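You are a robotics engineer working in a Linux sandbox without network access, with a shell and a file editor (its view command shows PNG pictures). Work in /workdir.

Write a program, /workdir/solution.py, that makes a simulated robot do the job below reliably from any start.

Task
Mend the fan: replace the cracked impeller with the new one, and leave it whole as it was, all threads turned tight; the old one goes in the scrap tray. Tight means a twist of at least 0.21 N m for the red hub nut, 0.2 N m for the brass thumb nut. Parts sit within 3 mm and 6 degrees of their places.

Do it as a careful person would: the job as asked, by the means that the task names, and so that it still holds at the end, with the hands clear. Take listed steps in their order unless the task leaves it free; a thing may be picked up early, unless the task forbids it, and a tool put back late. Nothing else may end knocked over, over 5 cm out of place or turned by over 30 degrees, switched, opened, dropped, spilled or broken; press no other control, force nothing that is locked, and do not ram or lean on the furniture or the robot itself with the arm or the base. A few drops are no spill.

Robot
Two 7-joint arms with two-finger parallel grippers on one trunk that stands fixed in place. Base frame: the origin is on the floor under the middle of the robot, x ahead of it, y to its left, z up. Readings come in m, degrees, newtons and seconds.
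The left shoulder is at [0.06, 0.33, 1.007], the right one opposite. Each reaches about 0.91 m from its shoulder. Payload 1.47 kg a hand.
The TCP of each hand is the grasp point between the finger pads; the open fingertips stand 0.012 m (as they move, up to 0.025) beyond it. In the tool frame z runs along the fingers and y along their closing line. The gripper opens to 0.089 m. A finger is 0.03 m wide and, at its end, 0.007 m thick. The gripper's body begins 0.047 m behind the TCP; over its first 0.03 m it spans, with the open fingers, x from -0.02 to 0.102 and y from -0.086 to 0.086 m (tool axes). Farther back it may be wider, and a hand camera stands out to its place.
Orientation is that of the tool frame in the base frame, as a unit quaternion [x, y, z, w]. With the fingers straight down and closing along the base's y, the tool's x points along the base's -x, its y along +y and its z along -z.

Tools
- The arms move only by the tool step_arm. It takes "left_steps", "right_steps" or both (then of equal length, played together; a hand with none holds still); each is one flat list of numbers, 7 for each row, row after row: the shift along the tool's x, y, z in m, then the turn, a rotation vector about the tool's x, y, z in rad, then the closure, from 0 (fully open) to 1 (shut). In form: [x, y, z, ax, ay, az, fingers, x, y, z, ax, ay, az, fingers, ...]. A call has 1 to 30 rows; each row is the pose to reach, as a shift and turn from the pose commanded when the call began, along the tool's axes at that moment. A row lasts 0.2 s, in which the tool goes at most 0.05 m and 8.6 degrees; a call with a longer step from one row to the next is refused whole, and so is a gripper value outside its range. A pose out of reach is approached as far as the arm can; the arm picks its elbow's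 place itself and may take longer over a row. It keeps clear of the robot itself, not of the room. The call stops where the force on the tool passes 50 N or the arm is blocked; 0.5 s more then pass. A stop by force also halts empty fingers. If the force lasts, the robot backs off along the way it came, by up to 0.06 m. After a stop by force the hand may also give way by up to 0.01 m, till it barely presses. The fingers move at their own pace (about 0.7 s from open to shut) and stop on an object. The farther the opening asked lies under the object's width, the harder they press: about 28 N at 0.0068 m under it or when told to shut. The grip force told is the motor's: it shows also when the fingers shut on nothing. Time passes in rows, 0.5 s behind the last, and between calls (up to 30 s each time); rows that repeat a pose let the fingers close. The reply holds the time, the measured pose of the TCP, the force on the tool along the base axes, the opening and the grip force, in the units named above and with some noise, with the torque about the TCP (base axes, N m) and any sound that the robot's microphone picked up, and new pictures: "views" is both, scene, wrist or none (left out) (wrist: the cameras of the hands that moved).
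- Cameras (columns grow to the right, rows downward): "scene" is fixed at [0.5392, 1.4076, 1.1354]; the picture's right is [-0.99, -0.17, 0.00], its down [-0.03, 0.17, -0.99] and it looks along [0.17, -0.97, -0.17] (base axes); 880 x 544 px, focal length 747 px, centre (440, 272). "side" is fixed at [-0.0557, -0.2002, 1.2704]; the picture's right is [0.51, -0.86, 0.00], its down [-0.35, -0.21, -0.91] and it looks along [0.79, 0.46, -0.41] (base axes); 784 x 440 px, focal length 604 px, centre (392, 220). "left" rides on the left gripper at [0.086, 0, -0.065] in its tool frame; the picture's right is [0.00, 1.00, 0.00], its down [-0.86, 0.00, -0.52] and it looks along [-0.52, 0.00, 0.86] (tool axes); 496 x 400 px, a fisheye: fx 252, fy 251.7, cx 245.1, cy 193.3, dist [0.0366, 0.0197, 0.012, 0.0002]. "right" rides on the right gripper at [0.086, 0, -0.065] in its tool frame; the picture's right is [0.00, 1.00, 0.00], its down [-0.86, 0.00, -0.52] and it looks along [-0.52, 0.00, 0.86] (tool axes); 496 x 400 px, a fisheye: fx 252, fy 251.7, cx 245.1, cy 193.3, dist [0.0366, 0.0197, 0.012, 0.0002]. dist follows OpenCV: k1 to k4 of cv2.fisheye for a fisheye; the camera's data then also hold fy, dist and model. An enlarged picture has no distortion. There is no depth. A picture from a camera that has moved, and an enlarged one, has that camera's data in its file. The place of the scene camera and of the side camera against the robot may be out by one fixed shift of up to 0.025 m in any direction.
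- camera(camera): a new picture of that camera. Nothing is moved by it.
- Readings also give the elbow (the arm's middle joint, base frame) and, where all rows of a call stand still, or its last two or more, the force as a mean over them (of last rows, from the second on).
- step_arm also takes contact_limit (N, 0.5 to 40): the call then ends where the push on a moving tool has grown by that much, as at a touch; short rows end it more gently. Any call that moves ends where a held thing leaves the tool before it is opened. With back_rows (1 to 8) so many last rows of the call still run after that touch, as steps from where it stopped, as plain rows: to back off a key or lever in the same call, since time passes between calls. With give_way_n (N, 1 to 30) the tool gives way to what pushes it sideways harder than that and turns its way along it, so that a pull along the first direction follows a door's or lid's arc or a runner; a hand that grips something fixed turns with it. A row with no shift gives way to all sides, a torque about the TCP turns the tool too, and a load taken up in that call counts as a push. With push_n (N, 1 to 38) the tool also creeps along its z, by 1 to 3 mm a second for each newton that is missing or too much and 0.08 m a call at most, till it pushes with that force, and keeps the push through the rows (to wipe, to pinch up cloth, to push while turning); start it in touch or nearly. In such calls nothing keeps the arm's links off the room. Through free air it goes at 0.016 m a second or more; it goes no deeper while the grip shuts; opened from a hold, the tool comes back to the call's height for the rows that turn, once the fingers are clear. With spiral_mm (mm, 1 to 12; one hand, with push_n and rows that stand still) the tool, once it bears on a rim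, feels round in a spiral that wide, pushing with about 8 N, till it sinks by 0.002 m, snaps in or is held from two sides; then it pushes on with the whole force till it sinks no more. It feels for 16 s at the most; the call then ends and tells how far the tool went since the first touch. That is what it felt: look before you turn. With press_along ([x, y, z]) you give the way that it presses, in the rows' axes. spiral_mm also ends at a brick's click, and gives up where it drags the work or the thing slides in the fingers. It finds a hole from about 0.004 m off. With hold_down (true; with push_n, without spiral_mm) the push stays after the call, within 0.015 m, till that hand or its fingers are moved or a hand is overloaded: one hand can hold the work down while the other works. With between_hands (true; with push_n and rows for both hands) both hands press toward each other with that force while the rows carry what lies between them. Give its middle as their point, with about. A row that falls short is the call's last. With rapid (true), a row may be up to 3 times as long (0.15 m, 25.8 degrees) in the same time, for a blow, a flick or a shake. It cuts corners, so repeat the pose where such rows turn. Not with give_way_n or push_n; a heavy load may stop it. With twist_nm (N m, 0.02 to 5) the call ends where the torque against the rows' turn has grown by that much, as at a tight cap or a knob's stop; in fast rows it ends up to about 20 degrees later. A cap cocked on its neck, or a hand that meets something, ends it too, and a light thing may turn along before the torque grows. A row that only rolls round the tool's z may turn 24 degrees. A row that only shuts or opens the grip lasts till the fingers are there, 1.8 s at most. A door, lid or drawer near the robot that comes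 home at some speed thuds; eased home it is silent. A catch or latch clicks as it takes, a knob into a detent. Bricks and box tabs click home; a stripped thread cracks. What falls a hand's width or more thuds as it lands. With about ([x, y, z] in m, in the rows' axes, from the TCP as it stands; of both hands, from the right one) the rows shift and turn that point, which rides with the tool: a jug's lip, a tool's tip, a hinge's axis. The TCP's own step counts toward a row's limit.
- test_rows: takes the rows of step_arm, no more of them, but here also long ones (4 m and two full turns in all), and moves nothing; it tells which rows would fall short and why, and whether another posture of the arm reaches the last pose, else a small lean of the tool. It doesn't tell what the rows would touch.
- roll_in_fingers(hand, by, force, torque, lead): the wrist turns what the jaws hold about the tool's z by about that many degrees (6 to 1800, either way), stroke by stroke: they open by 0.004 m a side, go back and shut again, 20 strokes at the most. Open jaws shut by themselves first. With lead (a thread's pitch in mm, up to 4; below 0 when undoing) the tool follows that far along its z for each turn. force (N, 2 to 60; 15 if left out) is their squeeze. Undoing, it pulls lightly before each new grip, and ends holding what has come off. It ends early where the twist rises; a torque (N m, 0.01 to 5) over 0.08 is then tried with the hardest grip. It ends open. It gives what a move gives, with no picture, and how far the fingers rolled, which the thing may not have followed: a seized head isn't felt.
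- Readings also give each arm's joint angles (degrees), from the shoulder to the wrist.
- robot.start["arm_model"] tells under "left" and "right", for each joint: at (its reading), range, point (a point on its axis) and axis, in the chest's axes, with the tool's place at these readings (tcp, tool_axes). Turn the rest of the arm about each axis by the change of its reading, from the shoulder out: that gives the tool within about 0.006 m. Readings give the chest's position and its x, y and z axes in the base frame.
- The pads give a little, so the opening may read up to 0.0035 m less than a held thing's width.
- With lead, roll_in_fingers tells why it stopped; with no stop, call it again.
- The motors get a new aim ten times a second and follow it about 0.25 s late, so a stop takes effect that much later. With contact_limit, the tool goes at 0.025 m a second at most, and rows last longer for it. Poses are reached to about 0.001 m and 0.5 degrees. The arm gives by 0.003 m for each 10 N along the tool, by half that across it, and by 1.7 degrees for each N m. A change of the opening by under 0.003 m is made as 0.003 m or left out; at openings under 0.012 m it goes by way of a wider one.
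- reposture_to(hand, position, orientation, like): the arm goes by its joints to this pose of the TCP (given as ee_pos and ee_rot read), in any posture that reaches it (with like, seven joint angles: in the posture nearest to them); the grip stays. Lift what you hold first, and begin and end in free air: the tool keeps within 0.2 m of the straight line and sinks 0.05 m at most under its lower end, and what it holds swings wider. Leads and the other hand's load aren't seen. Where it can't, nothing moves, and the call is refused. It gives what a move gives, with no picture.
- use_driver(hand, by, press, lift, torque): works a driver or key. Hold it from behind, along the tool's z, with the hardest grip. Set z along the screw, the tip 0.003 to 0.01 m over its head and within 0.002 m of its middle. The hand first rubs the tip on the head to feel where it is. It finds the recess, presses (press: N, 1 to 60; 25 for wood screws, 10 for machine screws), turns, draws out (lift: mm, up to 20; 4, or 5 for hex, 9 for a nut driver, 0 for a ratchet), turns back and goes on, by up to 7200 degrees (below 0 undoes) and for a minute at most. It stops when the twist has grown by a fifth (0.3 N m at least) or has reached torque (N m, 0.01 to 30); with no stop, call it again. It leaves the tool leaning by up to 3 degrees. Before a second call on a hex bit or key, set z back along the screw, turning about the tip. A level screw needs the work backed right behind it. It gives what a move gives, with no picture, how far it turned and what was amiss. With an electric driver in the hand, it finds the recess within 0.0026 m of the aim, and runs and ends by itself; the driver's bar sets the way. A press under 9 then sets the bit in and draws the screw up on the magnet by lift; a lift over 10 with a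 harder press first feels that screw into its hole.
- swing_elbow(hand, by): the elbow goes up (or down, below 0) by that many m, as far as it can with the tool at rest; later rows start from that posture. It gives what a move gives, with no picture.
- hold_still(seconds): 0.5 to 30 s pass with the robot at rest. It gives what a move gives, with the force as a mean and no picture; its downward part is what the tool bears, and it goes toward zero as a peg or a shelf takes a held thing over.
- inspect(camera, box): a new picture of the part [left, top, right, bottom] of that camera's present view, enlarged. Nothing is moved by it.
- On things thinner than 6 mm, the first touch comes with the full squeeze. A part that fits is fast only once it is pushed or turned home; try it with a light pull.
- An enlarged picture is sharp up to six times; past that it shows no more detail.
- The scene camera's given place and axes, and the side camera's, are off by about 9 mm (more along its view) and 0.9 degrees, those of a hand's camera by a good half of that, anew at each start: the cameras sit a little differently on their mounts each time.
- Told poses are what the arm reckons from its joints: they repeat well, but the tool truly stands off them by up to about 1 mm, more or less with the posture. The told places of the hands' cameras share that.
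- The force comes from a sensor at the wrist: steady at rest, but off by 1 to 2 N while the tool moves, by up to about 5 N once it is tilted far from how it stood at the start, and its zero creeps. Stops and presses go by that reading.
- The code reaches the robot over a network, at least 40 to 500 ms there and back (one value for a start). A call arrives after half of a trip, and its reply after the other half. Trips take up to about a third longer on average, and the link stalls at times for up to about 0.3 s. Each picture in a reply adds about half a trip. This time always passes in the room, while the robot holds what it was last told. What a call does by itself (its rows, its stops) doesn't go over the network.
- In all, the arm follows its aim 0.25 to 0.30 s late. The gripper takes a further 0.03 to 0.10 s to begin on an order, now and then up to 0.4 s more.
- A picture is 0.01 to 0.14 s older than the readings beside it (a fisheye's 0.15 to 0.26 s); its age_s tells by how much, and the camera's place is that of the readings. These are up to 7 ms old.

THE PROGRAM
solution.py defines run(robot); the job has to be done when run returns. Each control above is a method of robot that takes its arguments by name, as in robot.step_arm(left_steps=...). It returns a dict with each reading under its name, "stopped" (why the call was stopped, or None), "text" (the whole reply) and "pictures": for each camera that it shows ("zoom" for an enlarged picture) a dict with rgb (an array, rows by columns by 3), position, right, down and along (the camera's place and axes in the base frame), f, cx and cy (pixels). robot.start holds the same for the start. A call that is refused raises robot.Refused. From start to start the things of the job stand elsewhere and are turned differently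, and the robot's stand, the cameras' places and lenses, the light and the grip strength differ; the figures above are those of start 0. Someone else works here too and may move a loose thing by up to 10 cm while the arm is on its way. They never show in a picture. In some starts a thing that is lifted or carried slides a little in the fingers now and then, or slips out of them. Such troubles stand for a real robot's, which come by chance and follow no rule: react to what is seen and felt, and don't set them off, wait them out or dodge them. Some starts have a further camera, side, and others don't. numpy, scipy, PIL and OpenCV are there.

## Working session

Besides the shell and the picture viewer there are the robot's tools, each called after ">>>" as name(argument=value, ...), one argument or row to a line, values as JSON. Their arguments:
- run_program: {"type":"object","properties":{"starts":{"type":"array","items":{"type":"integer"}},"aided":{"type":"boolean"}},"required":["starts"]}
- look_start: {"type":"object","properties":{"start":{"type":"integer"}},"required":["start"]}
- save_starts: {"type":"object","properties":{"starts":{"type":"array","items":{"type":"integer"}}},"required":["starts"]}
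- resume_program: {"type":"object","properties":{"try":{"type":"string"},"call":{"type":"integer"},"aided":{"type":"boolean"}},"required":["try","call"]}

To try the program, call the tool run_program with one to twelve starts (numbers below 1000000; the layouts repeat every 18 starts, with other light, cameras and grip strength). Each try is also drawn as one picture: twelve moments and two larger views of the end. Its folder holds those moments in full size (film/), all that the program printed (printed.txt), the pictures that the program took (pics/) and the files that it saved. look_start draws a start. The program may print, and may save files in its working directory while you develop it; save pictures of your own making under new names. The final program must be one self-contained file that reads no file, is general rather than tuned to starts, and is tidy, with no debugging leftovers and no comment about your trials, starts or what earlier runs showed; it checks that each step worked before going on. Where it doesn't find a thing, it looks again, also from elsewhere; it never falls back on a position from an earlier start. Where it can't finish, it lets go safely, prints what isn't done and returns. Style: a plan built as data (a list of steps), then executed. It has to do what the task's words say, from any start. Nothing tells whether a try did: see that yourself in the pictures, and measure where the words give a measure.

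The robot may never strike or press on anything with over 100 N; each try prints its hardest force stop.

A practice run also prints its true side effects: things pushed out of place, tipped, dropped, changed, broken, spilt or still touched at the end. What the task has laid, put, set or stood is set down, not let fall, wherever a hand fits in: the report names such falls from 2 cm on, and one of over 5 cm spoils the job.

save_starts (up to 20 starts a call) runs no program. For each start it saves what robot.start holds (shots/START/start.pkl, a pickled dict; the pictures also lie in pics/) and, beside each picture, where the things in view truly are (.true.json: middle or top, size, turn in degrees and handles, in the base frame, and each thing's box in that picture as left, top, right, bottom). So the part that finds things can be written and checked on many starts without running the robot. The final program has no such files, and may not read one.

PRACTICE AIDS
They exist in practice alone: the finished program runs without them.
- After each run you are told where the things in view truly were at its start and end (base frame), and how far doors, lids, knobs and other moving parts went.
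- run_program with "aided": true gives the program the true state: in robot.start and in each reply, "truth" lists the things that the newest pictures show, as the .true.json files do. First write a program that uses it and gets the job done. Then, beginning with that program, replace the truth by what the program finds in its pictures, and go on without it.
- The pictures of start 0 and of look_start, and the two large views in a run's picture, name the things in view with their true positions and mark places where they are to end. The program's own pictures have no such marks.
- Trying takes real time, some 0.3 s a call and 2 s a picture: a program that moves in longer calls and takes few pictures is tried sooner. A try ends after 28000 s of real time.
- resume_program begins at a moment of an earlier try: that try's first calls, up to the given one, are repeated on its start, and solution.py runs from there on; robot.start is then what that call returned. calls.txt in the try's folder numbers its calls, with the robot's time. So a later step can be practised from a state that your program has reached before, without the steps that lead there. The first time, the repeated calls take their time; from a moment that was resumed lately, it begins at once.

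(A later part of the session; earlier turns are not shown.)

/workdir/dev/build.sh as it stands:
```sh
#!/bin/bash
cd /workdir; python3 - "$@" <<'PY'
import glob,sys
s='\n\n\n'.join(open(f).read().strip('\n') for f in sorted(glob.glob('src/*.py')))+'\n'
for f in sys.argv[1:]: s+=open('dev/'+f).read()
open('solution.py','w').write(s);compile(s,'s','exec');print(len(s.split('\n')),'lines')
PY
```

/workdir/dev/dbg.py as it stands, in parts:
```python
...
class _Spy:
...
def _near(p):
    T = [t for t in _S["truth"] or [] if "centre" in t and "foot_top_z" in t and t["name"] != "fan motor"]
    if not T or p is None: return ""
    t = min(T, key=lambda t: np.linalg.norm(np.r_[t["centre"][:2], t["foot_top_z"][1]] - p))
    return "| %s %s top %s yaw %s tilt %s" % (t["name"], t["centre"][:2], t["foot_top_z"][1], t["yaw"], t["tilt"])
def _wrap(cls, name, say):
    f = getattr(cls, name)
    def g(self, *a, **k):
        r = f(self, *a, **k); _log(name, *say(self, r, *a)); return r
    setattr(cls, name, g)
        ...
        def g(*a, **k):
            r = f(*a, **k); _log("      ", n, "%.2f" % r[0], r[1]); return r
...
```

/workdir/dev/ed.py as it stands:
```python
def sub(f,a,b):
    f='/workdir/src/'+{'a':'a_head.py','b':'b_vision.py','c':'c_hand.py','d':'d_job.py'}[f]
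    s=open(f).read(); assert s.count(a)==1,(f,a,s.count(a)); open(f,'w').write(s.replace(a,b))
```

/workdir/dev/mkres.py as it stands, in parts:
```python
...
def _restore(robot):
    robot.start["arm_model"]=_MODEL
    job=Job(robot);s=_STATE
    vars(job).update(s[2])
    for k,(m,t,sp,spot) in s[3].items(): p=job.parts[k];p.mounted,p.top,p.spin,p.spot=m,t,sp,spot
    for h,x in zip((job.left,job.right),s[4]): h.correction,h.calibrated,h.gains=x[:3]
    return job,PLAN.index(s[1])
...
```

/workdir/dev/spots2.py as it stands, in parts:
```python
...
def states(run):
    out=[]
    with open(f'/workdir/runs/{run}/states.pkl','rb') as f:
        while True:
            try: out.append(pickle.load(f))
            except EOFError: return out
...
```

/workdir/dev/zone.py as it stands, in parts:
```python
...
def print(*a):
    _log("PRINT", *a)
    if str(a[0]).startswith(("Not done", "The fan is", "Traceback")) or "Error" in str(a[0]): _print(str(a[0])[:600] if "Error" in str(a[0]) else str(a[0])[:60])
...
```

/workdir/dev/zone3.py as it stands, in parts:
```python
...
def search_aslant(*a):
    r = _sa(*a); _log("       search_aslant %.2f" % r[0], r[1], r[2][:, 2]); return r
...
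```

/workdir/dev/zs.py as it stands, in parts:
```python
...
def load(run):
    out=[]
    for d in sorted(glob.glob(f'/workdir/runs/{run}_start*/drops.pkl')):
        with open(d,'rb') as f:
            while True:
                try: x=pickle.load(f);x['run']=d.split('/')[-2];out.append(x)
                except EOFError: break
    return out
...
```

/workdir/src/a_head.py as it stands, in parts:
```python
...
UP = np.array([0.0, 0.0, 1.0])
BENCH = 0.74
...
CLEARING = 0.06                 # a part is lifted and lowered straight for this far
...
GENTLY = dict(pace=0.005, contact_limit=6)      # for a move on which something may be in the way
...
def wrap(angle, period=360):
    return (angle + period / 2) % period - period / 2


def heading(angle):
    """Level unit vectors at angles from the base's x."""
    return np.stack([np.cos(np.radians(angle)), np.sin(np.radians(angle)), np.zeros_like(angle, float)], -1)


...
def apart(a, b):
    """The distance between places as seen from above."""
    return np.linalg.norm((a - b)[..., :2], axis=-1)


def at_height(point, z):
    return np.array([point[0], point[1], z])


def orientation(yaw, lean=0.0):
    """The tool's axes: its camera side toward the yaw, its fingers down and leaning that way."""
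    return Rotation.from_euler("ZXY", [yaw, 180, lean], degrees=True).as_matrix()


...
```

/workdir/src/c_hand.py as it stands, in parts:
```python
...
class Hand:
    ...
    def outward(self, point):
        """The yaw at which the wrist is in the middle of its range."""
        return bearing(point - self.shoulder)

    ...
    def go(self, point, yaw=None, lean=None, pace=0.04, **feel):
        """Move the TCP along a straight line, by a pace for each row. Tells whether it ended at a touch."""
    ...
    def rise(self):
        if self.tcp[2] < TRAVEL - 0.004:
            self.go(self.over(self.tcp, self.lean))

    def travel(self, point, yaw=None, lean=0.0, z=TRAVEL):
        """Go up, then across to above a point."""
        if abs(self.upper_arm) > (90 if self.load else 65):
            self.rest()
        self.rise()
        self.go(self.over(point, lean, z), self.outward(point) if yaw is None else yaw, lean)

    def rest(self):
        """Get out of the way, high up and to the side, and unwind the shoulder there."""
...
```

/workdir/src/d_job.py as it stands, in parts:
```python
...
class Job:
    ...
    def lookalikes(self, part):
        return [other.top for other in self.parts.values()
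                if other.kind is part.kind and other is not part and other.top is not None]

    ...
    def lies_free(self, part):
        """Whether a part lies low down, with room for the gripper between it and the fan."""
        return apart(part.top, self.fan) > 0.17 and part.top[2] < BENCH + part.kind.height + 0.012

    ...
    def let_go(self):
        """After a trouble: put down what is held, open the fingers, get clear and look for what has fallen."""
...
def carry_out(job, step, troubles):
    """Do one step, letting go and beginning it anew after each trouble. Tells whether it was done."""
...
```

```bash
cd /workdir; for s in 0 3 8 11 14 16; do echo "== $s"; grep -E "STAGED|TROUBLE|RESULT|way_in|locate_aslant" runs/038_start$s/log.txt | cut -c1-210 | awk '{k=$0; sub(/^ *[0-9]+ +[0-9.]+ /,"",k); if(k!=p) print; p=k}' | head -24; done
```

```text
== 0
  77  157.3 STAGED first thumb nut from [0.725 0.328 0.929] fan [0.667, 0.301] [([0.729, 0.343], [0.854, 0.89], 92), ([0.587, 0.326], [0.86, 0.875], 0), ([0.686, 0.219], [0.86, 0.875], 0)]
  78  159.0 TROUBLE the first thumb nut slipped out of the fingers
 120  212.9 TROUBLE the first thumb nut is not to be found
 140  252.5 locate_aslant first thumb nut [0.7292 0.3588 0.8695] tilt 45 axis [0.147  0.6917 0.7071] | brass thumb nut [0.729, 0.343] top 0.89 yaw -1.0 tilt 92
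 140  252.5 way_in [0.7125 0.3416 0.8842] turn 30 lean 70 slant 56
 144  283.3 TROUBLE the fingers did not shut on the first thumb nut
 177  327.7 TROUBLE the first thumb nut is not to be found
 406  716.7 locate_aslant first thumb nut [0.6767 0.3263 0.8508] tilt 45 axis [-0.2876 -0.646   0.7071] | red hub nut [0.667, 0.301] top 0.843 yaw -47.0 tilt 0
 406  716.7 way_in [0.68   0.3327 0.8718] turn -75 lean 30 slant 56
 409  744.0 TROUBLE the fingers met something at the first thumb nut
 434  775.0 TROUBLE the first thumb nut is not to be found
 454  814.0 locate_aslant first thumb nut [0.5867 0.3267 0.8747] tilt 0 axis [0. 0. 1.] | brass thumb nut [0.587, 0.326] top 0.875 yaw -47.0 tilt 0
 454  814.0 TROUBLE the first thumb nut lies out of reach
 464  846.2 TROUBLE the first thumb nut does not come free
 476  863.4 let_go RESULT ok
== 3
 149  356.2 STAGED third thumb nut from [0.562 0.386 0.927] fan [0.592, 0.296] [([0.595, 0.099], [0.74, 0.755], 0), ([0.596, 0.494], [0.74, 0.755], 0), ([0.587, 0.351], [0.86, 0.875], 0)]
 150  357.9 TROUBLE the third thumb nut slipped out of the fingers
 176  390.6 TROUBLE the third thumb nut is not to be found
 196  429.2 locate_aslant third thumb nut [0.5869 0.352  0.8743] tilt 0 axis [0. 0. 1.] | brass thumb nut [0.587, 0.351] top 0.875 yaw 0.0 tilt 0
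 196  429.2 way_in [0.5869 0.352  0.8878] turn 0 lean 0 slant 0
 211  480.0 let_go RESULT ok
 279  627.4 STAGED hub nut from [0.556 0.208 0.928] fan [0.592, 0.296] [([0.535, 0.148], [0.74, 0.755], 180)]
 280  629.1 TROUBLE the hub nut slipped out of the fingers
 310  677.0 locate_aslant hub nut [0.5347 0.1492 0.7535] tilt 0 axis [0. 0. 1.] | red hub nut [0.535, 0.148] top 0.755 yaw -10.0 tilt 180
 310  677.0 way_in [0.5353 0.1489 0.7675] turn 0 lean 10 slant 10
 327  735.3 let_go RESULT ok
 363  793.3 STAGED cracked impeller from [0.642 0.15  0.924] fan [] []
 364  794.9 TROUBLE the cracked impeller slipped out of the fingers
 402  839.5 TROUBLE the cracked impeller is not to be found
 422  889.1 locate_aslant cracked impeller [0.5622 0.2359 0.8459] tilt 0 axis [0. 0. 1.] | cracked impeller [0.592, 0.297] top 0.828 yaw -31.0 tilt 0
 422  889.1 way_in [0.5628 0.2357 0.8598] turn 0 lean 10 slant 10
 429  930.5 TROUBLE there is no room for the cracked impeller
 438  940.9 STAGED cracked impeller from [ 0.718 -0.042  0.812] fan [] []
 439  942.5 TROUBLE the cracked impeller slipped out of the fingers
 448  950.8 let_go RESULT ok
 689 1411.8 STAGED third thumb nut from [0.521 0.485 0.928] fan [0.592, 0.296] [([0.636, 0.368], [0.86, 0.875], 0), ([0.508, 0.298], [0.86, 0.875], 0), ([0.746, 0.573], [0.734, 0.769], 80)]
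 690 1413.5 TROUBLE the third thumb nut slipped out of the fingers
 703 1427.0 TROUBLE the third thumb nut is not to be found
== 8
 146  326.4 TROUBLE the third thumb nut slipped out of the fingers
 153  335.4 let_go RESULT ok
 178  378.0 STAGED third thumb nut from [0.42  0.45  0.754] fan [0.48, 0.032] [([0.371, 0.2], [0.74, 0.755], 0), ([0.5, 0.455], [0.74, 0.755], 0), ([0.422, 0.451], [0.74, 0.755], 0)]
 256  532.8 STAGED cracked impeller from [ 0.588 -0.194  0.812] fan [0.48, 0.032] [([0.571, -0.196], [0.744, 0.772], 0)]
 257  533.9 TROUBLE the cracked impeller slipped out of the fingers
 270  544.8 let_go RESULT ok
 283  559.5 TROUBLE the cracked impeller slipped out of the fingers
 292  567.1 let_go RESULT ok
 306  584.9 TROUBLE the cracked impeller slipped out of the fingers
 314  590.3 let_go RESULT ok
== 11
 202  458.1 STAGED hub nut from [0.499 0.193 0.928] fan [0.615, 0.264] [([0.382, 0.214], [0.74, 0.755], 0)]
 203  459.2 TROUBLE the hub nut slipped out of the fingers
 214  468.5 let_go RESULT ok
 231  491.0 STAGED hub nut from [0.444 0.159 0.829] fan [0.615, 0.264] [([0.022, 0.516], [0.0, 0.015], 0)]
 232  492.1 TROUBLE the hub nut slipped out of the fingers
 261  521.2 TROUBLE the left arm does not reach [0.159 0.265 0.94 ]
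 281  555.6 TROUBLE the hub nut is not to be found
 311  599.6 TROUBLE the left arm does not reach [0.159 0.265 0.94 ]
 331  632.8 TROUBLE the hub nut is not to be found
 355  673.1 TROUBLE the left arm does not reach [0.158 0.266 0.94 ]
 383  699.5 TROUBLE the left arm does not reach [0.159 0.265 0.94 ]
 403  735.1 TROUBLE the hub nut is not to be found
 431  778.7 TROUBLE the left arm does not reach [0.159 0.263 0.94 ]
 451  812.9 TROUBLE the hub nut is not to be found
 476  851.1 TROUBLE the left arm does not reach [0.158 0.266 0.94 ]
 503  877.4 TROUBLE the left arm does not reach [0.159 0.265 0.94 ]
 523  909.4 TROUBLE the hub nut is not to be found
 550  951.0 TROUBLE the left arm does not reach [0.159 0.265 0.94 ]
 570  983.7 TROUBLE the hub nut is not to be found
== 14
  81  154.1 STAGED first thumb nut from [0.635 0.324 0.795] fan [0.616, 0.125] [([0.634, 0.324], [0.74, 0.755], 0), ([0.641, 0.205], [0.86, 0.875], 0), ([0.533, 0.108], [0.86, 0.875], 0)]
  82  155.3 TROUBLE the first thumb nut slipped out of the fingers
  90  163.5 let_go RESULT ok
 360  710.1 STAGED guard from [0.616 0.125 0.884] fan [0.615, 0.126] [([0.621, 0.118], [0.856, 0.876], 0)]
 365  716.4 STAGED guard from [0.616 0.125 0.874] fan [0.615, 0.126] [([0.622, 0.118], [0.856, 0.876], 0)]
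== 16
 166  366.5 STAGED third thumb nut from [0.455 0.2   0.795] fan [0.601, 0.07] [([0.645, 0.256], [0.74, 0.755], 0), ([0.644, 0.441], [0.74, 0.755], 0), ([0.457, 0.192], [0.74, 0.755], 0)]
 167  367.9 TROUBLE the third thumb nut slipped out of the fingers
 175  378.4 let_go RESULT ok
 289  594.5 STAGED new impeller from [ 0.43  -0.168  0.798] fan [0.601, 0.07] [([0.433, -0.168], [0.74, 0.768], 0)]
 290  595.8 TROUBLE the new impeller slipped out of the fingers
 299  603.8 let_go RESULT ok
 394  773.3 STAGED guard from [0.529 0.335 0.929] fan [0.601, 0.07] [([0.53, 0.344], [0.74, 0.76], 0)]
 395  774.6 TROUBLE the guard slipped out of the fingers
 401  780.6 let_go RESULT ok
```

```bash
cd /workdir && awk '$1>=689 && $1<=712' runs/038_start3/log.txt | cut -c1-170 | head -30; grep -E " camera$" runs/038_start3/calls.txt | awk '$1>=689 && $1<=704' | tr '\n' ';'; python3 - <<'EOF'
import pickle,numpy as np
f=open('runs/038_start3/states.pkl','rb');S=[]
while True:
    try:S.append(pickle.load(f))
    except EOFError:break
st=S[-1][2];g,b=st['grid'],st['bare']
d=np.hypot(*(g[...,:2]-[0.746,0.573]).transpose(2,0,1));print(b[d<0.025].mean(), g[b][:,1].max(), g[b][:,0].max())
EOF
tail -25 runs/038_start0/log.txt | cut -c1-200
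```

```text
 689 1411.8 STAGED third thumb nut from [0.521 0.485 0.928] fan [0.592, 0.296] [([0.636, 0.368], [0.86, 0.875], 0), ([0.508, 0.298], [0.86, 0.875], 0), ([0.746, 0.573], [
 690 1413.5     l 1 [0.5209 0.4847 0.9405] yaw 20.0 lean 0.1 J -11.1 0.9 w 0.0 F [0.5, 0.2, 0.3] Tz 0.0   
 690 1413.5 TROUBLE the third thumb nut slipped out of the fingers
 690 1413.5 PRINT put on third thumb nut: the third thumb nut slipped out of the fingers
 691 1414.5     r 1 [ 0.48   -0.4897  1.1201] yaw -20.6 lean -0.2 J -18.2 1.1 w 0.0887 F [-0.1, -0.2, -0.3] Tz -0.01   
 692 1415.6     l 1 [0.5209 0.4847 0.9405] yaw 20.0 lean 0.1 J -11.1 0.9 w 0.0099 F [0.5, 0.2, 0.4] Tz 0.0   
 693 1416.8     r 2 [ 0.48   -0.4897  1.1201] yaw -20.6 lean -0.2 J -18.2 1.1 w 0.0887 F [-0.1, -0.2, 0.0] Tz -0.01   
 694 1417.9     l 2 [0.5214 0.4848 0.9392] yaw 18.8 lean -0.1 J -11.1 -0.8 w 0.0367 F [0.4, 0.2, 0.3] Tz 0.01   
 695 1417.9        search_rings 0.05 [0.5123 0.4765 0.755 ]
 695 1417.9 examine third thumb nut False guess [0.5209 0.4848 0.755 ] -> [0.5209 0.4848 0.755 ] spin 17.9 | brass thumb nut [0.636, 0.368] top 0.875 yaw -109.0 tilt 0
 696 1420.2     l 5 [0.4342 0.4562 1.0594] yaw 18.4 lean 24.9 J -7.7 5.2 w 0.0367 F [0.5, -0.2, 0.5] Tz 0.02   
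 698 1422.1     l 4 [0.3865 0.5544 1.0604] yaw 34.4 lean 25.3 J -12.7 8.8 w 0.0367 F [0.7, -0.1, 0.2] Tz 0.03   
 700 1424.5     l 6 [0.3715 0.3565 1.0597] yaw 5.2 lean 24.5 J -1.8 2.5 w 0.0367 F [0.5, 0.2, 0.4] Tz -0.01   
 702 1427.0     l 6 [0.5155 0.4603 1.0609] yaw 15.8 lean 25.3 J -7.9 3.2 w 0.0367 F [0.4, 0.1, 0.4] Tz 0.01   
 703 1427.0 TROUBLE the third thumb nut is not to be found
 704 1428.9     l 4 [0.4351 0.4553 1.0595] yaw 18.5 lean 24.9 J -7.1 5.1 w 0.0367 F [0.6, 0.0, 0.3] Tz 0.02   
 706 1430.8     l 4 [0.3856 0.5548 1.0605] yaw 34.4 lean 25.3 J -12.1 8.5 w 0.0367 F [0.4, 0.1, 0.4] Tz 0.03   
 708 1433.1     l 6 [0.3714 0.3561 1.0601] yaw 4.8 lean 24.9 J -1.6 1.9 w 0.0367 F [0.6, 0.2, 0.4] Tz -0.01   
 710 1435.4     l 6 [0.515  0.4609 1.0594] yaw 16.1 lean 24.8 J -7.5 3.1 w 0.0367 F [0.3, 0.3, -0.1] Tz -0.01   
 712 1455.5     l 2 [0.5277 0.472  1.0601] yaw 16.8 lean 25.0 J -8.2 2.7 w 0.0367 F [0.5, 0.2, 0.2] Tz 0.01   
689 1412.4 s camera;697 1420.4 s camera;699 1422.3 s camera;701 1424.7 s camera;703 1427.2 s camera;0.13924050632911392 0.5650000000000001 0.91
 461  842.2     l 12 [0.5868 0.3258 0.8864] yaw 119.7 lean -0.1 J 7.6 121.9 w 0.0367 F [0.5, 0.4, 0.0] Tz 0.0 {'contact_limit': 5}  
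 462  843.4     l 1 [0.5868 0.3259 0.8871] yaw 119.8 lean -0.0 J 7.6 121.8 w 0.0245 F [0.6, -0.1, 0.9] Tz 0.08   
 463  845.0     l 6 [0.5867 0.3257 0.8871] yaw 119.9 lean 0.0 J 7.5 122.2 w 0.0245 F [1.2, 0.3, 0.2] Tz 0.07 {'contact_limit': 4} stopped in row 4 (left hand): the force on the tool changed by as much
 464  846.2     l 1 [0.5867 0.3257 0.887 ] yaw 119.9 lean 0.0 J 7.5 122.2 w 0.0343 F [0.5, 0.4, 0.1] Tz 0.0   
 464  846.2 TROUBLE the first thumb nut does not come free
 464  846.2 PRINT set aside first thumb nut: the first thumb nut does not come free
 465  847.1     r 1 [ 0.4803 -0.4899  1.12  ] yaw -20.9 lean 0.0 J -11.4 0.8 w 0.0887 F [0.3, -0.9, 0.1] Tz -0.01   
 466  848.3     l 1 [0.5867 0.3257 0.8871] yaw 119.9 lean 0.0 J 7.5 122.2 w 0.0444 F [0.5, 0.2, 0.1] Tz 0.0   
 467  849.7     l 3 [0.5864 0.3259 0.9397] yaw 119.9 lean 0.1 J 7.4 121.6 w 0.0444 F [0.4, 0.4, 0.1] Tz 0.0   
 468  850.9     r 2 [ 0.4803 -0.4898  1.12  ] yaw -20.9 lean 0.0 J -11.4 0.8 w 0.0887 F [0.3, -0.8, 0.0] Tz -0.01   
 469  855.2     l 18 [0.587  0.3254 0.9402] yaw -0.3 lean -0.0 J 16.7 3.1 w 0.0364 F [0.4, 0.4, 0.2] Tz 0.0   
 470  855.2        search_rings 0.22 [0.5773 0.3237 0.755 ]
 470  855.2 examine first thumb nut False guess [0.5866 0.3259 0.755 ] -> [0.5866 0.3259 0.755 ] spin 0.0 | cracked impeller [0.667, 0.301] top 0.828 yaw -47.0 tilt 0
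 471  857.5     l 5 [0.4961 0.3271 1.0599] yaw -0.3 lean 25.0 J 14.2 -8.1 w 0.0364 F [0.8, 0.4, -0.4] Tz -0.02   
 473  861.5     l 10 [0.8192 0.2802 0.9409] yaw -3.8 lean 17.0 J 15.8 5.2 w 0.0364 F [0.9, 0.4, -0.2] Tz -0.02   
 474  861.5        search_rings 0.96 [0.8521 0.2783 0.751 ]
 475  861.5        search_rings 0.94 [0.8521 0.2783 0.751 ]
 475  861.5        fit_rings 0.94 [0.8524 0.2782 0.7542]
 475  861.5        search_rings 0.91 [0.8524 0.2782 0.7542]
 475  861.5 examine first thumb nut True guess [0.8386 0.2799 0.755 ] -> [0.8525 0.2782 0.755 ] spin 0.0 | brass thumb nut [0.737, 0.345] top 0.885 yaw 23.0 tilt 118
 476  863.4     r 2 [ 0.4803 -0.4898  1.12  ] yaw -20.9 lean 0.0 J -11.4 0.8 w 0.0887 F [0.3, -0.4, -0.1] Tz 0.0   
 476  863.4 let_go RESULT ok
 477  864.6     r 2 [ 0.4803 -0.4898  1.12  ] yaw -20.9 lean 0.0 J -11.4 0.8 w 0.0887 F [0.2, -0.4, -0.1] Tz -0.01   
 478  867.9     l 12 [0.48   0.4893 1.1193] yaw 20.7 lean 0.1 J 6.1 -0.6 w 0.0364 F [0.5, 0.5, 0.3] Tz 0.0   
 478  867.9 PRINT Not done: set aside first thumb nut; unscrew second thumb nut; set aside second thumb nut; unscrew third thumb nut; set aside third thumb nut; set aside guard; unscrew hub nut; set a
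```

View /workdir/runs/038_start0/film.png

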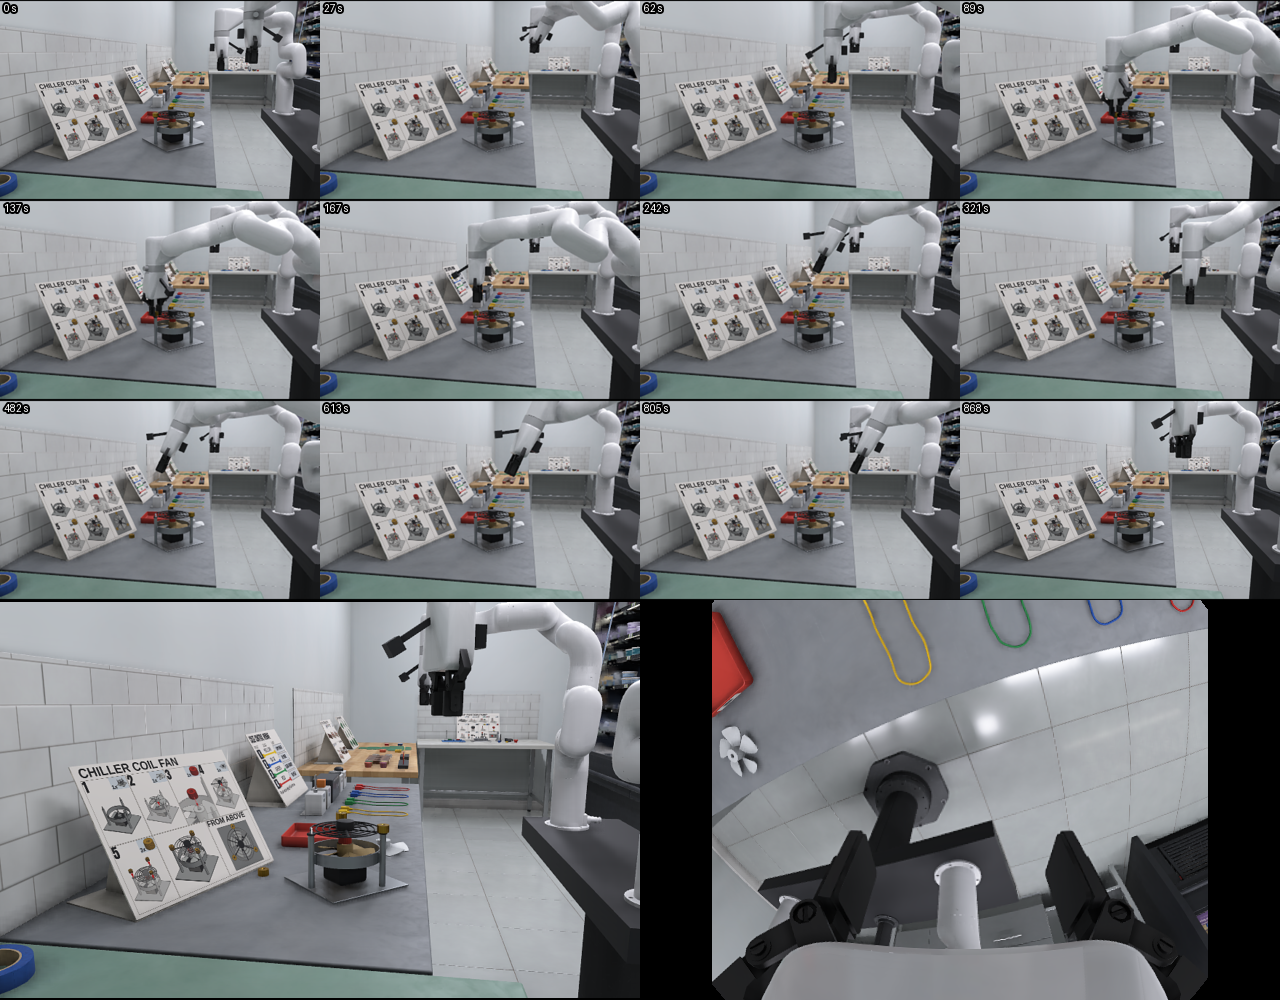

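```bash
cd /workdir/dev && cat > edit9.py <<'EOF'
from ed import sub
sub('a','''# yaws at which the fingers met something beside it''','''# the tool's axes at the times when it met something beside the part''')
sub('d','''        """Whether a point lies where the bench showed bare, or near another one and not much farther back."""
        round_about = self.bare[apart(self.grid, point) < 0.025]
        return (round_about.size and round_about.all()) or (apart(point, near) < 0.25 and point[0] < near[0] + 0.12)
''','''        """Whether a point lies by a bare place of the bench, or near another one and not much farther back."""
        return (self.bare[apart(self.grid, point) < 0.02].any()
                or (apart(point, near) < 0.25 and point[0] < near[0] + 0.12))
''')
sub('d','''    def lies_free(self, part):
        """Whether a part lies low down, with room for the gripper between it and the fan."""
        return apart(part.top, self.fan) > 0.17 and part.top[2] < BENCH + part.kind.height + 0.012

''','')
sub('d','''                free = self.lies_free(part)
            except Trouble:
                free = False
            if not free:
''','''                free = apart(part.top, self.fan) > 0.17 and part.top[2] < BENCH + kind.height + 0.012
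            except Trouble:
                free = False
            if part.blocked or not free:
''')
sub('d','''        kind, middle = part.kind, at_height(part.top, BENCH + 0.07)
''','''        kind, middle, others = part.kind, at_height(part.top, BENCH + 0.07), self.lookalikes(part)
''')
sub('d','''        _, place, frame = search_aslant(views, pattern_scores, part, middle, 0.11, kind.radius, 0.003,
                                        self.lookalikes(part))
''','''        _, place, frame = search_aslant(views, pattern_scores, part, middle, 0.11, kind.radius, 0.003, others)
''')
sub('d','''            score, top, frame = search_aslant(views, ring_scores, kind.rings, top, 0.015, kind.width / 2, 0.0005)
''','''            score, top, frame = search_aslant(views, ring_scores, kind.rings, top, 0.015, kind.width / 2, 0.0005,
                                              others)
''')
sub('b','''size, cell, taken=()):''','''size, cell, taken):''')
sub('d','''            alike = sum(abs(heading(yaw) @ heading(other)) ** 3 for other in blocked)''','''            alike = sum(abs(heading(yaw + 90) @ axes[:, 1]) ** 3 for axes in blocked)''')
sub('d','''                tried = sum(abs(wrap(outward + turn - yaw)) < 12 for yaw in part.blocked)''','''                tried = sum(np.exp(-np.sum((axes - other) ** 2) / 0.6) for other in part.blocked)''')
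sub('d','''+ 0.2 * abs(turn) + 100 * tried''','''+ 0.2 * abs(turn) + 200 * tried''')
sub('d','''        care = {} if part.mounted or self.lies_free(part) else GENTLY
        hand.travel(part.top, yaw, lean)
        met = hand.go(part.top + above + 0.03 * UP, **care)
''','''        hand.travel(part.top, yaw, lean)
        met = hand.go(part.top + above + 0.03 * UP, **({} if part.mounted else GENTLY))
''')
sub('d','''            part.blocked += (yaw,)
            part.lost_by = hand if care else None
''','''            part.blocked += (hand.axes,)
            part.lost_by = None if part.mounted else hand
''')
sub('d','''        before = tcp - CLEARING * orientation(yaw, lean)[:, 2]
        part.blocked += (yaw,)
''','''        before = tcp - CLEARING * orientation(yaw, lean)[:, 2]
        part.blocked += (orientation(yaw, lean),)
''')
EOF
python3 edit9.py && ./build.sh; cat mkres.py; grep -n "blocked" ../src/*.py | cut -c1-170; sed -n 92,100p ../runs/037_start13/calls.txt; sed -n 141,148p ../runs/038_start0/calls.txt
```

```text
1369 lines
"""mkres.py RUN CALL [extra.py]: solution.py that restores the job's state of a logged try at the step that holds CALL"""
import sys,pickle,base64,zlib,subprocess
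run,call=sys.argv[1],int(sys.argv[2])
S=[]
with open(f'/workdir/runs/{run}/states.pkl','rb') as f:
    while True:
        try: S.append(pickle.load(f))
        except EOFError: break
s=[x for x in S if x[0]<=call][-1];print('state at',s[0],s[1])
st=pickle.load(open(f'/workdir/shots/{int(run.split("start")[1])%18}/start.pkl','rb'))
blob=base64.b64encode(zlib.compress(pickle.dumps((s,st['arm_model'])))).decode()
code=f'''
import base64 as _b64, zlib as _zl
_STATE,_MODEL=_pk.loads(_zl.decompress(_b64.b64decode("{blob}")))
def _restore(robot):
    robot.start["arm_model"]=_MODEL
    job=Job(robot);s=_STATE
    vars(job).update(s[2])
    for k,(m,t,sp,spot) in s[3].items(): p=job.parts[k];p.mounted,p.top,p.spin,p.spot=m,t,sp,spot
    for h,x in zip((job.left,job.right),s[4]): h.correction,h.calibrated,h.gains=x[:3]
    return job,PLAN.index(s[1])
def _finish(job,robot,first,last=None):
    for step in PLAN[first:last]:
        if not carry_out(job,step,(Trouble,robot.Refused)): print("Not done",step);return
    print("done")
def _main(robot):
    job,k=_restore(robot);_finish(job,robot,k)
'''
if len(sys.argv)>3: code+=open(sys.argv[3]).read()
code+='''
def run(robot):
    try: _main(_Spy(robot))
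    except Exception: print(_tb.format_exc()[-900:])
'''
open('/workdir/dev/_res.py','w').write(code)
subprocess.run(['/workdir/dev/build.sh','dbg.py','_res.py'])
../src/a_head.py:163:    blocked: tuple = ()                 # the tool's axes at the times when it met something beside the part
../src/d_job.py:152:            if part.blocked or not free:
../src/d_job.py:241:    def clear_yaw(self, hand, point, lean, spin=0.0, period=10.0, blocked=()):
../src/d_job.py:242:        """Of the yaws a period apart, the one nearest to outward that clears the fan and is not known as blocked."""
../src/d_job.py:248:            alike = sum(abs(heading(yaw + 90) @ axes[:, 1]) ** 3 for axes in blocked)
../src/d_job.py:279:                tried = sum(np.exp(-np.sum((axes - other) ** 2) / 0.6) for other in part.blocked)
../src/d_job.py:307:        yaw = self.clear_yaw(hand, part.top, lean, spin, period, part.blocked)
../src/d_job.py:314:            part.blocked += (hand.axes,)
../src/d_job.py:317:        part.blocked = ()
../src/d_job.py:362:        part.blocked += (orientation(yaw, lean),)
../src/d_job.py:378:        part.blocked = ()
92 161.3 s step_arm
93 163.3 s step_arm
94 163.4 s camera
95 163.5 s camera
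96 164.3 s step_arm
97 165.1 s step_arm
98 166.1 s step_arm
99 167.1 s step_arm
100 169.1 s step_arm
141 271.6 s step_arm
142 277.2 s step_arm
143 282.2 s step_arm
144 283.3 s step_arm
145 284.9 s step_arm
146 288.4 s step_arm
147 289.6 s step_arm
148 290.6 s step_arm
```

```bash
cd /workdir && cat > dev/x7.py <<'EOF'
_wrap(Job, "locate_aslant", lambda s, r, h, p: (p.name, p.top, "tilt %.0f" % np.degrees(np.arccos(r[2])), "axis", r, _near(p.top)))
_wrap(Job, "way_in", lambda s, r, h, p, a: (r[0], "turn %.0f lean %.0f slant %.0f" % (r[1] - h.outward(p.top), r[2], r[3])))
def _main(robot):
    job,k=_restore(robot); p=job.nuts[0]
    p.mounted=False; p.lost_by=job.left; p.top=job.left.tcp-0.012*UP
    job.left.opening=0.03; job.left.rise()
    try: job.let_go()
    except Trouble as e: print("let_go",e)
    print(carry_out(job,("set_aside",p.name),(Trouble,robot.Refused)), p.top, p.spot)
    job.left.rest()
EOF
python3 dev/mkres.py 037_start13 90 dev/x7.py
```

```text
1462 lines
state at 61 ('unscrew', 'first thumb nut')
```

>>> resume_program(
  try="037_start13",
  call=96,
  aided=true,
)

```text
start 13: the program ran to its end; ended at 1127 s after 503 calls; force stops 0; side effects: none; picture: runs/039_start13/film.png
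truly, at the start (base frame, m): fan motor middle [0.656, 0.119, 0.806], turned -65.0 degrees; new impeller middle [0.462, -0.161, 0.754], turned 65.0 degrees; fan guard middle [0.664, 0.122, 0.866], turned -65.0 degrees; red hub nut middle [0.656, 0.119, 0.835], turned -65.0 degrees; brass thumb nut middle [0.732, 0.154, 0.867], turned -65.0 degrees; brass thumb nut middle [0.587, 0.167, 0.867], turned -65.0 degrees; brass thumb nut middle [0.649, 0.035, 0.867], turned -65.0 degrees; cracked impeller middle [0.656, 0.119, 0.814], turned -65.0 degrees; scrap top [0.686, -0.245, 0.744], turned -90.0 degrees
truly, at the end (base frame, m): 
set aside first thumb nut: the fingers met something at the first thumb nut
letting go: the left arm does not reach [ 0.69  -0.171  1.02 ]
letting go: the fingers met something at the first thumb nut
set aside first thumb nut: the left arm does not reach [ 0.722 -0.157  0.94 ]
letting go: the fingers met something at the first thumb nut
letting go: the left arm does not reach [ 0.721 -0.167  0.769]
set aside first thumb nut: the left arm does not reach [ 0.723 -0.148  0.94 ]
letting go: the left arm does not reach [ 0.725 -0.121  1.02 ]
letting go: the fingers met something at the first thumb nut
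set aside first thumb nut: the left arm does not reach [ 0.723 -0.148  0.94 ]
letting go: the fingers met something at the first thumb nut
letting go: the fingers did not shut on the first thumb nut
set aside first thumb nut: the left arm does not reach [ 0.76  -0.108  0.94 ]
letting go: the left arm does not reach [ 0.771 -0.116  0.773]
letting go: the left arm does not reach [ 0.771 -0.116  0.773]
set aside first thumb nut: the left arm does not reach [ 0.76  -0.108  0.94 ]
letting go: the left arm does not reach [ 0.76  -0.119  0.771]
letting go: the fingers met something at the first thumb nut
False [ 0.7715 -0.1139  0.7537] [ 0.58  -0.075  0.74 ]
```

```bash
cd /workdir && grep -vE "search_rings|fit_rings| r [0-9] \[" runs/039_start13/log.txt | grep -E -B2 "TROUBLE|way_in" | grep -v "^--" | cut -c1-175 | head -70
```

```text
  22  192.8 examine first thumb nut True guess [ 0.7322 -0.1648  0.755 ] -> [ 0.7321 -0.1648  0.755 ] spin 0.0 | brass thumb nut [0.733, -0.165] top 0.755 yaw 10.0 tilt 180
  23  194.6     l 12 [ 0.7273 -0.1602  0.7982] yaw -39.3 lean 31.3 J 19.9 5.5 w 0.0368 F [-0.5, -0.3, -0.6] Tz 0.11 {'contact_limit': 5} stopped in row 5 (left hand): the forc
  23  194.6 TROUBLE the fingers met something at the first thumb nut
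  48  231.3     l 5 [ 0.6868 -0.0828  1.0602] yaw -33.2 lean 25.0 J 24.2 7.6 w 0.0368 F [-1.0, -0.2, -1.2] Tz 0.09   
  50  231.3 locate_aslant first thumb nut [ 0.7319 -0.1649  0.7538] tilt 0 axis [0. 0. 1.] | brass thumb nut [0.733, -0.165] top 0.755 yaw 10.0 tilt 180
  50  231.3 way_in [ 0.7277 -0.1655  0.7712] turn 45 lean 40 slant 40
  56  251.6     l 2 [ 0.6858 -0.1629  1.0197] yaw 6.8 lean 39.6 J -7.5 56.8 w 0.034 F [-0.7, 0.3, -0.7] Tz 0.01   ['left hand out of reach, approached as far as the arm can: r
  57  252.4     l 2 [ 0.6859 -0.163   1.0189] yaw 6.9 lean 39.5 J -7.6 56.8 w 0.034 F [-1.0, 0.5, -0.9] Tz -0.01   ['left hand out of reach, approached as far as the arm can: 
  57  252.4 TROUBLE the left arm does not reach [ 0.69  -0.171  1.02 ]
  81  288.9     l 5 [ 0.689  -0.0816  1.0606] yaw -33.4 lean 25.1 J 17.0 5.0 w 0.0368 F [-0.9, -0.1, -1.2] Tz 0.08   
  83  288.9 locate_aslant first thumb nut [ 0.7317 -0.1647  0.7545] tilt 0 axis [0. 0. 1.] | brass thumb nut [0.733, -0.165] top 0.755 yaw 10.0 tilt 180
  83  288.9 way_in [ 0.7312 -0.1556  0.7707] turn -50 lean 50 slant 50
  86  314.4     l 17 [ 0.7284 -0.1095  0.8096] yaw -86.4 lean 50.0 J 49.1 -76.2 w 0.034 F [-1.6, -0.9, -0.9] Tz 0.26 {'contact_limit': 6}  
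  87  318.1     l 22 [ 0.7466 -0.1312  0.8126] yaw -85.0 lean 50.7 J 47.9 -76.4 w 0.034 F [-1.7, -0.5, -1.0] Tz 0.29 {'contact_limit': 4} stopped in row 16 (left hand): the ar
  87  318.1 TROUBLE the fingers met something at the first thumb nut
  99  330.6     l 9 [ 0.7161 -0.1527  0.9386] yaw -5.0 lean 31.3 J -11.6 38.8 w 0.0368 F [-0.9, 0.2, -0.7] Tz 0.04   ['left hand out of reach, approached as far as the arm can
 100  331.4     l 9 [ 0.7156 -0.1521  0.9381] yaw -4.2 lean 31.2 J -11.9 39.7 w 0.0368 F [-1.0, 0.4, -0.8] Tz 0.02   ['left hand out of reach, approached as far as the arm can
 100  331.4 TROUBLE the left arm does not reach [ 0.722 -0.157  0.94 ]
 124  367.4     l 5 [ 0.6888 -0.0814  1.0594] yaw -33.4 lean 25.0 J -1.1 -0.7 w 0.0368 F [-0.6, 0.2, -0.4] Tz 0.06   ['hardest press of base, trunk or arm so far: 53 N', 'stop
 126  367.4 locate_aslant first thumb nut [ 0.7319 -0.1648  0.7551] tilt 0 axis [0. 0. 1.] | brass thumb nut [0.733, -0.165] top 0.755 yaw 10.0 tilt 180
 126  367.4 way_in [ 0.7222 -0.1588  0.7704] turn 5 lean 55 slant 55
 129  393.1     l 18 [ 0.68   -0.1333  0.8042] yaw -31.2 lean 54.7 J -15.5 18.1 w 0.034 F [-2.1, -0.1, -0.6] Tz 0.23 {'contact_limit': 6}  ['hardest press of base, trunk or ar
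 130  396.9     l 21 [ 0.7103 -0.1525  0.7833] yaw -31.3 lean 55.0 J -14.2 17.9 w 0.034 F [-2.4, 0.5, -0.3] Tz 0.21 {'contact_limit': 4} stopped in row 16 (left hand): the for
 130  396.9 TROUBLE the fingers met something at the first thumb nut
 157  436.6     l 5 [ 0.6876 -0.0832  1.059 ] yaw -33.9 lean 25.0 J 7.4 1.7 w 0.0368 F [-0.9, -0.2, -0.8] Tz 0.08   ['hardest press of base, trunk or arm so far: 53 N', 'stops
 159  436.6 locate_aslant first thumb nut [ 0.732  -0.1645  0.7538] tilt 0 axis [0. 0. 1.] | brass thumb nut [0.733, -0.165] top 0.755 yaw 10.0 tilt 180
 159  436.6 way_in [ 0.7209 -0.1672  0.7692] turn 50 lean 55 slant 55
 166  469.4     l 4 [ 0.7144 -0.1637  0.7713] yaw 13.9 lean 55.0 J -34.6 85.8 w 0.034 F [-1.5, 0.8, 0.0] Tz -0.09 {'contact_limit': 4}  ['left hand out of reach, approached as
 167  470.4     l 4 [ 0.7146 -0.1642  0.7713] yaw 13.7 lean 55.0 J -34.9 85.5 w 0.034 F [-1.7, 0.5, -0.2] Tz -0.06 {'contact_limit': 4}  ['left hand out of reach, approached a
 167  470.4 TROUBLE the left arm does not reach [ 0.721 -0.167  0.769]
 180  484.7     l 7 [ 0.7169 -0.1486  0.938 ] yaw -67.5 lean 30.6 J 18.9 -37.0 w 0.0368 F [-0.9, -0.4, -0.6] Tz 0.13   ['left hand out of reach, approached as far as the arm c
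 181  485.5     l 7 [ 0.7158 -0.1486  0.9375] yaw -68.6 lean 30.6 J 19.0 -38.2 w 0.0368 F [-1.2, -0.5, -0.8] Tz 0.14   ['left hand out of reach, approached as far as the arm c
 181  485.5 TROUBLE the left arm does not reach [ 0.723 -0.148  0.94 ]
 205  520.8     l 5 [ 0.6928 -0.0762  1.0593] yaw -32.8 lean 25.0 J 7.0 2.2 w 0.0368 F [-1.0, -0.4, -0.6] Tz 0.1   ['hardest press of base, trunk or arm so far: 53 N', 'stops 
 207  520.8 locate_aslant first thumb nut [ 0.7334 -0.1557  0.7552] tilt 0 axis [0. 0. 1.] | brass thumb nut [0.734, -0.156] top 0.755 yaw 10.0 tilt 180
 207  520.8 way_in [ 0.733  -0.154   0.7729] turn -40 lean 35 slant 35
 213  541.4     l 2 [ 0.7175 -0.1149  1.0203] yaw -72.4 lean 34.1 J 23.6 -43.6 w 0.034 F [-1.2, -0.8, -1.0] Tz 0.17   ['left hand out of reach, approached as far as the arm ca
 214  542.2     l 2 [ 0.7172 -0.1154  1.0206] yaw -72.5 lean 34.0 J 23.6 -43.6 w 0.034 F [-1.5, -0.9, -0.6] Tz 0.19   ['left hand out of reach, approached as far as the arm ca
 214  542.2 TROUBLE the left arm does not reach [ 0.725 -0.121  1.02 ]
 238  579.8     l 5 [ 0.693  -0.0754  1.0613] yaw -32.5 lean 25.2 J 9.3 3.2 w 0.0368 F [-1.1, -0.5, -0.8] Tz 0.11   ['hardest press of base, trunk or arm so far: 53 N', 'stops
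 240  579.8 locate_aslant first thumb nut [ 0.7336 -0.156   0.7548] tilt 0 axis [0. 0. 1.] | brass thumb nut [0.734, -0.156] top 0.755 yaw 10.0 tilt 180
 240  579.8 way_in [ 0.7345 -0.1563  0.7712] turn 15 lean 25 slant 25
 243  606.3     l 15 [ 0.7107 -0.1469  0.8253] yaw -20.9 lean 25.0 J 2.4 23.5 w 0.034 F [-1.3, -0.3, -0.7] Tz 0.08 {'contact_limit': 6}  ['hardest press of base, trunk or arm 
 244  609.3     l 21 [ 0.7227 -0.1511  0.7985] yaw -20.9 lean 25.2 J 0.8 20.9 w 0.034 F [-1.2, -0.5, 1.5] Tz 0.09 {'contact_limit': 4} stopped in row 13 (left hand): the force
 244  609.3 TROUBLE the fingers met something at the first thumb nut
 258  622.6     l 9 [ 0.7167 -0.1438  0.9373] yaw -68.0 lean 30.1 J 20.4 -37.4 w 0.0368 F [-1.1, -0.7, -0.6] Tz 0.15   ['left hand out of reach, approached as far as the arm c
 259  623.6     l 8 [ 0.7155 -0.1435  0.938 ] yaw -69.1 lean 30.1 J 20.8 -38.5 w 0.0368 F [-1.3, -0.8, -0.7] Tz 0.15   ['left hand out of reach, approached as far as the arm c
 259  623.6 TROUBLE the left arm does not reach [ 0.723 -0.148  0.94 ]
 283  662.4     l 5 [ 0.6915 -0.0776  1.0605] yaw -32.8 lean 25.3 J 8.0 2.4 w 0.0368 F [-1.2, -0.6, -0.5] Tz 0.12   ['hardest press of base, trunk or arm so far: 53 N', 'stops
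 285  662.4 locate_aslant first thumb nut [ 0.7337 -0.1562  0.753 ] tilt 0 axis [0. 0. 1.] | brass thumb nut [0.734, -0.156] top 0.755 yaw 10.0 tilt 180
 285  662.4 way_in [ 0.733  -0.1471  0.7692] turn -50 lean 50 slant 50
 288  688.3     l 17 [ 0.7298 -0.1016  0.8076] yaw -85.9 lean 50.1 J 40.1 -82.1 w 0.034 F [-2.0, -1.1, -0.4] Tz 0.31 {'contact_limit': 6}  ['hardest press of base, trunk or ar
 289  692.4     l 21 [ 0.7474 -0.1298  0.8091] yaw -84.8 lean 50.6 J 38.6 -78.9 w 0.034 F [-1.9, -1.1, -0.4] Tz 0.31 {'contact_limit': 4} stopped in row 18 (left hand): the ar
 289  692.4 TROUBLE the fingers met something at the first thumb nut
 316  736.9     l 5 [ 0.6917 -0.0788  1.0592] yaw -33.0 lean 25.1 J 9.1 2.7 w 0.0368 F [-1.0, -0.2, -0.9] Tz 0.08   ['hardest press of base, trunk or arm so far: 53 N', 'stops
 318  736.9 locate_aslant first thumb nut [ 0.7337 -0.1559  0.7538] tilt 0 axis [0. 0. 1.] | brass thumb nut [0.734, -0.156] top 0.755 yaw 10.0 tilt 180
 318  736.9 way_in [ 0.7226 -0.1587  0.7692] turn 50 lean 55 slant 55
 322  770.4     l 22 [ 0.7212 -0.157   0.7701] yaw 14.1 lean 54.8 J -25.2 87.1 w 0.034 F [-1.0, 1.0, 2.6] Tz -0.01 {'contact_limit': 4}  ['hardest press of base, trunk or arm 
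 323  771.6     l 1 [ 0.7197 -0.1585  0.7707] yaw 14.0 lean 54.9 J -25.2 87.2 w 0.0032 F [-1.1, -1.1, 3.4] Tz -0.02   ['hardest press of base, trunk or arm so far: 53 N', 'sto
 323  771.6 TROUBLE the fingers did not shut on the first thumb nut
 337  790.1     l 10 [ 0.7544 -0.1047  0.9388] yaw -60.8 lean 31.9 J 25.3 -32.8 w 0.038 F [-1.5, -1.0, -0.8] Tz 0.19   ['left hand out of reach, approached as far as the arm c
 338  790.9     l 9 [ 0.7541 -0.1039  0.9386] yaw -61.8 lean 31.8 J 23.9 -34.5 w 0.038 F [-1.2, -0.9, -0.9] Tz 0.17   ['left hand out of reach, approached as far as the arm ca
 338  790.9 TROUBLE the left arm does not reach [ 0.76  -0.108  0.94 ]
 362  831.5     l 5 [ 0.7149 -0.0398  1.0596] yaw -29.7 lean 24.7 J 8.2 2.3 w 0.0368 F [-0.9, -0.7, -0.6] Tz 0.1   ['hardest press of base, trunk or arm so far: 53 N', 'stops 
 364  831.5 locate_aslant first thumb nut [ 0.7709 -0.1154  0.7552] tilt 0 axis [0. 0. 1.] | brass thumb nut [0.736, -0.149] top 0.755 yaw 12.0 tilt 180
 364  831.5 way_in [ 0.7713 -0.116   0.7729] turn -25 lean 30 slant 30
 374  866.1     l 7 [ 0.7617 -0.1075  0.781 ] yaw -57.0 lean 30.6 J 16.7 -33.4 w 0.034 F [-1.2, -0.8, -0.5] Tz 0.16 {'contact_limit': 4}  ['left hand out of reach, approached 
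 375  867.1     l 7 [ 0.7612 -0.1078  0.7799] yaw -57.1 lean 30.4 J 16.4 -33.3 w 0.034 F [-0.8, -1.0, -0.7] Tz 0.14 {'contact_limit': 4}  ['left hand out of reach, approached 
 375  867.1 TROUBLE the left arm does not reach [ 0.771 -0.116  0.773]
 402  910.5     l 5 [ 0.7148 -0.0393  1.0603] yaw -29.4 lean 25.1 J 6.9 2.2 w 0.0368 F [-0.8, -0.8, -0.4] Tz 0.1   ['hardest press of base, trunk or arm so far: 53 N', 'stops 
```

```bash
cd /workdir && for f in runs/*/log.txt; do n=$(grep -o "hardest press of base, trunk or arm so far: [0-9]* N" $f | tail -1); [ -n "$n" ] && echo "$f $n $(grep -m1 -n 'hardest press' $f | cut -c1-110)"; done; grep -l "arm is blocked\|arm was blocked\|the arm " runs/03[5-9]*/log.txt; sed -n '/^  87 /p' runs/039_start13/log.txt | head -2 | cut -c1-500; ls runs/039_start13/film
```

```text
runs/036_start5/log.txt hardest press of base, trunk or arm so far: 50 N 651: 538 1025.2     l 14 [ 0.4427 -0.2399  0.8252] yaw -60.0 lean 80.7 J 135.6 42.2 w 0.0222 F [0.2, 0.7, -0.3
runs/039_start13/log.txt hardest press of base, trunk or arm so far: 53 N 83:  87  318.1     l 22 [ 0.7466 -0.1312  0.8126] yaw -85.0 lean 50.7 J 47.9 -76.4 w 0.034 F [-1.7, -0.5, -1.0
runs/036_start5/log.txt
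runs/036_start9/log.txt
runs/037_start1/log.txt
runs/038_start11/log.txt
runs/039_start13/log.txt
  87  318.1     l 22 [ 0.7466 -0.1312  0.8126] yaw -85.0 lean 50.7 J 47.9 -76.4 w 0.034 F [-1.7, -0.5, -1.0] Tz 0.29 {'contact_limit': 4} stopped in row 16 (left hand): the arm was blocked (forearm on something ou ['left hand out of reach, approached as far as the arm can: row 16 (row 16: the arm is stretched; short by 0.005 m and 0.0 degrees)', 'the left forearm leant on something, up to 53 N', 'hardest press of base, trunk or arm so far: 53 N', 'stops so far: 1']
  87  318.1 TROUBLE the fingers met something at the first thumb nut
00_0s.png
01_40s.png
02_77s.png
03_104s.png
04_149s.png
05_225s.png
06_340s.png
07_482s.png
08_692s.png
09_824s.png
10_986s.png
11_1127s.png
```

View /workdir/runs/039_start13/film/08_692s.png

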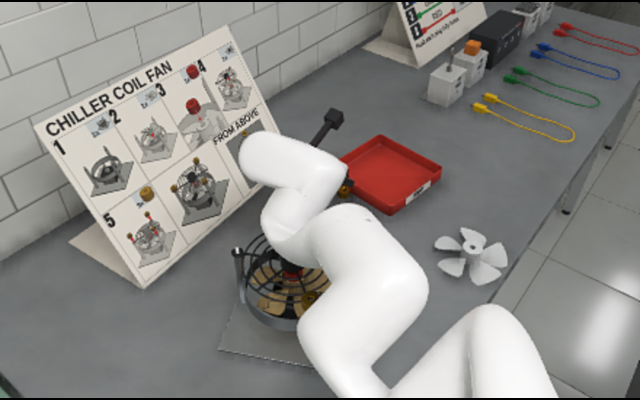

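```bash
cd /workdir && grep -h "the arm " runs/036_start9/log.txt runs/037_start1/log.txt runs/038_start11/log.txt | grep -o "\(row [0-9]*: \)\?the arm [a-z ]*" | sed 's/row [0-9]*: //' | sort | uniq -c; python3 - <<'EOF'
import pickle,numpy as np
np.set_printoptions(precision=3,suppress=True)
st=pickle.load(open('shots/0/start.pkl','rb'))
m=st['arm_model']['left']
for k,v in m.items(): print(k,np.round(v,3).tolist())
EOF
```

```text
     26 the arm can
      1 the arm is stretched
     25 the arm would meet the robot
at [70.92, -49.75, -38.51, 126.2, -28.59, 95.78, -139.35]
range [[-175.0, 175.0], [-116.0, 118.0], [-175.0, 175.0], [-3.0, 181.0], [-175.0, 175.0], [-95.0, 178.0], [-175.0, 175.0]]
point [[0.06, 0.33, 0.0], [0.06, 0.33, 0.0], [-0.013, 0.541, 0.189], [0.026, 0.527, 0.221], [0.304, 0.338, 0.323], [0.304, 0.338, 0.323], [0.362, 0.288, 0.226]]
axis [[0.0, 0.0, -1.0], [0.945, 0.327, 0.0], [0.25, -0.721, -0.646], [0.608, 0.636, -0.475], [-0.756, 0.647, -0.1], [0.65, 0.76, 0.001], [-0.0, -0.001, 1.0]]Traceback (most recent call last):
  File "<stdin>", line 5, in <module>
    return _wrapfunc(a, 'round', decimals=decimals, out=out)
    return _wrapit(obj, method, *args, **kwds)
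    result = getattr(arr, method)(*args, **kwds)
numpy._core._exceptions._UFuncOutputCastingError: Cannot cast ufunc 'multiply' output from dtype('float64') to dtype('bool') with casting rule 'same_kind'
```

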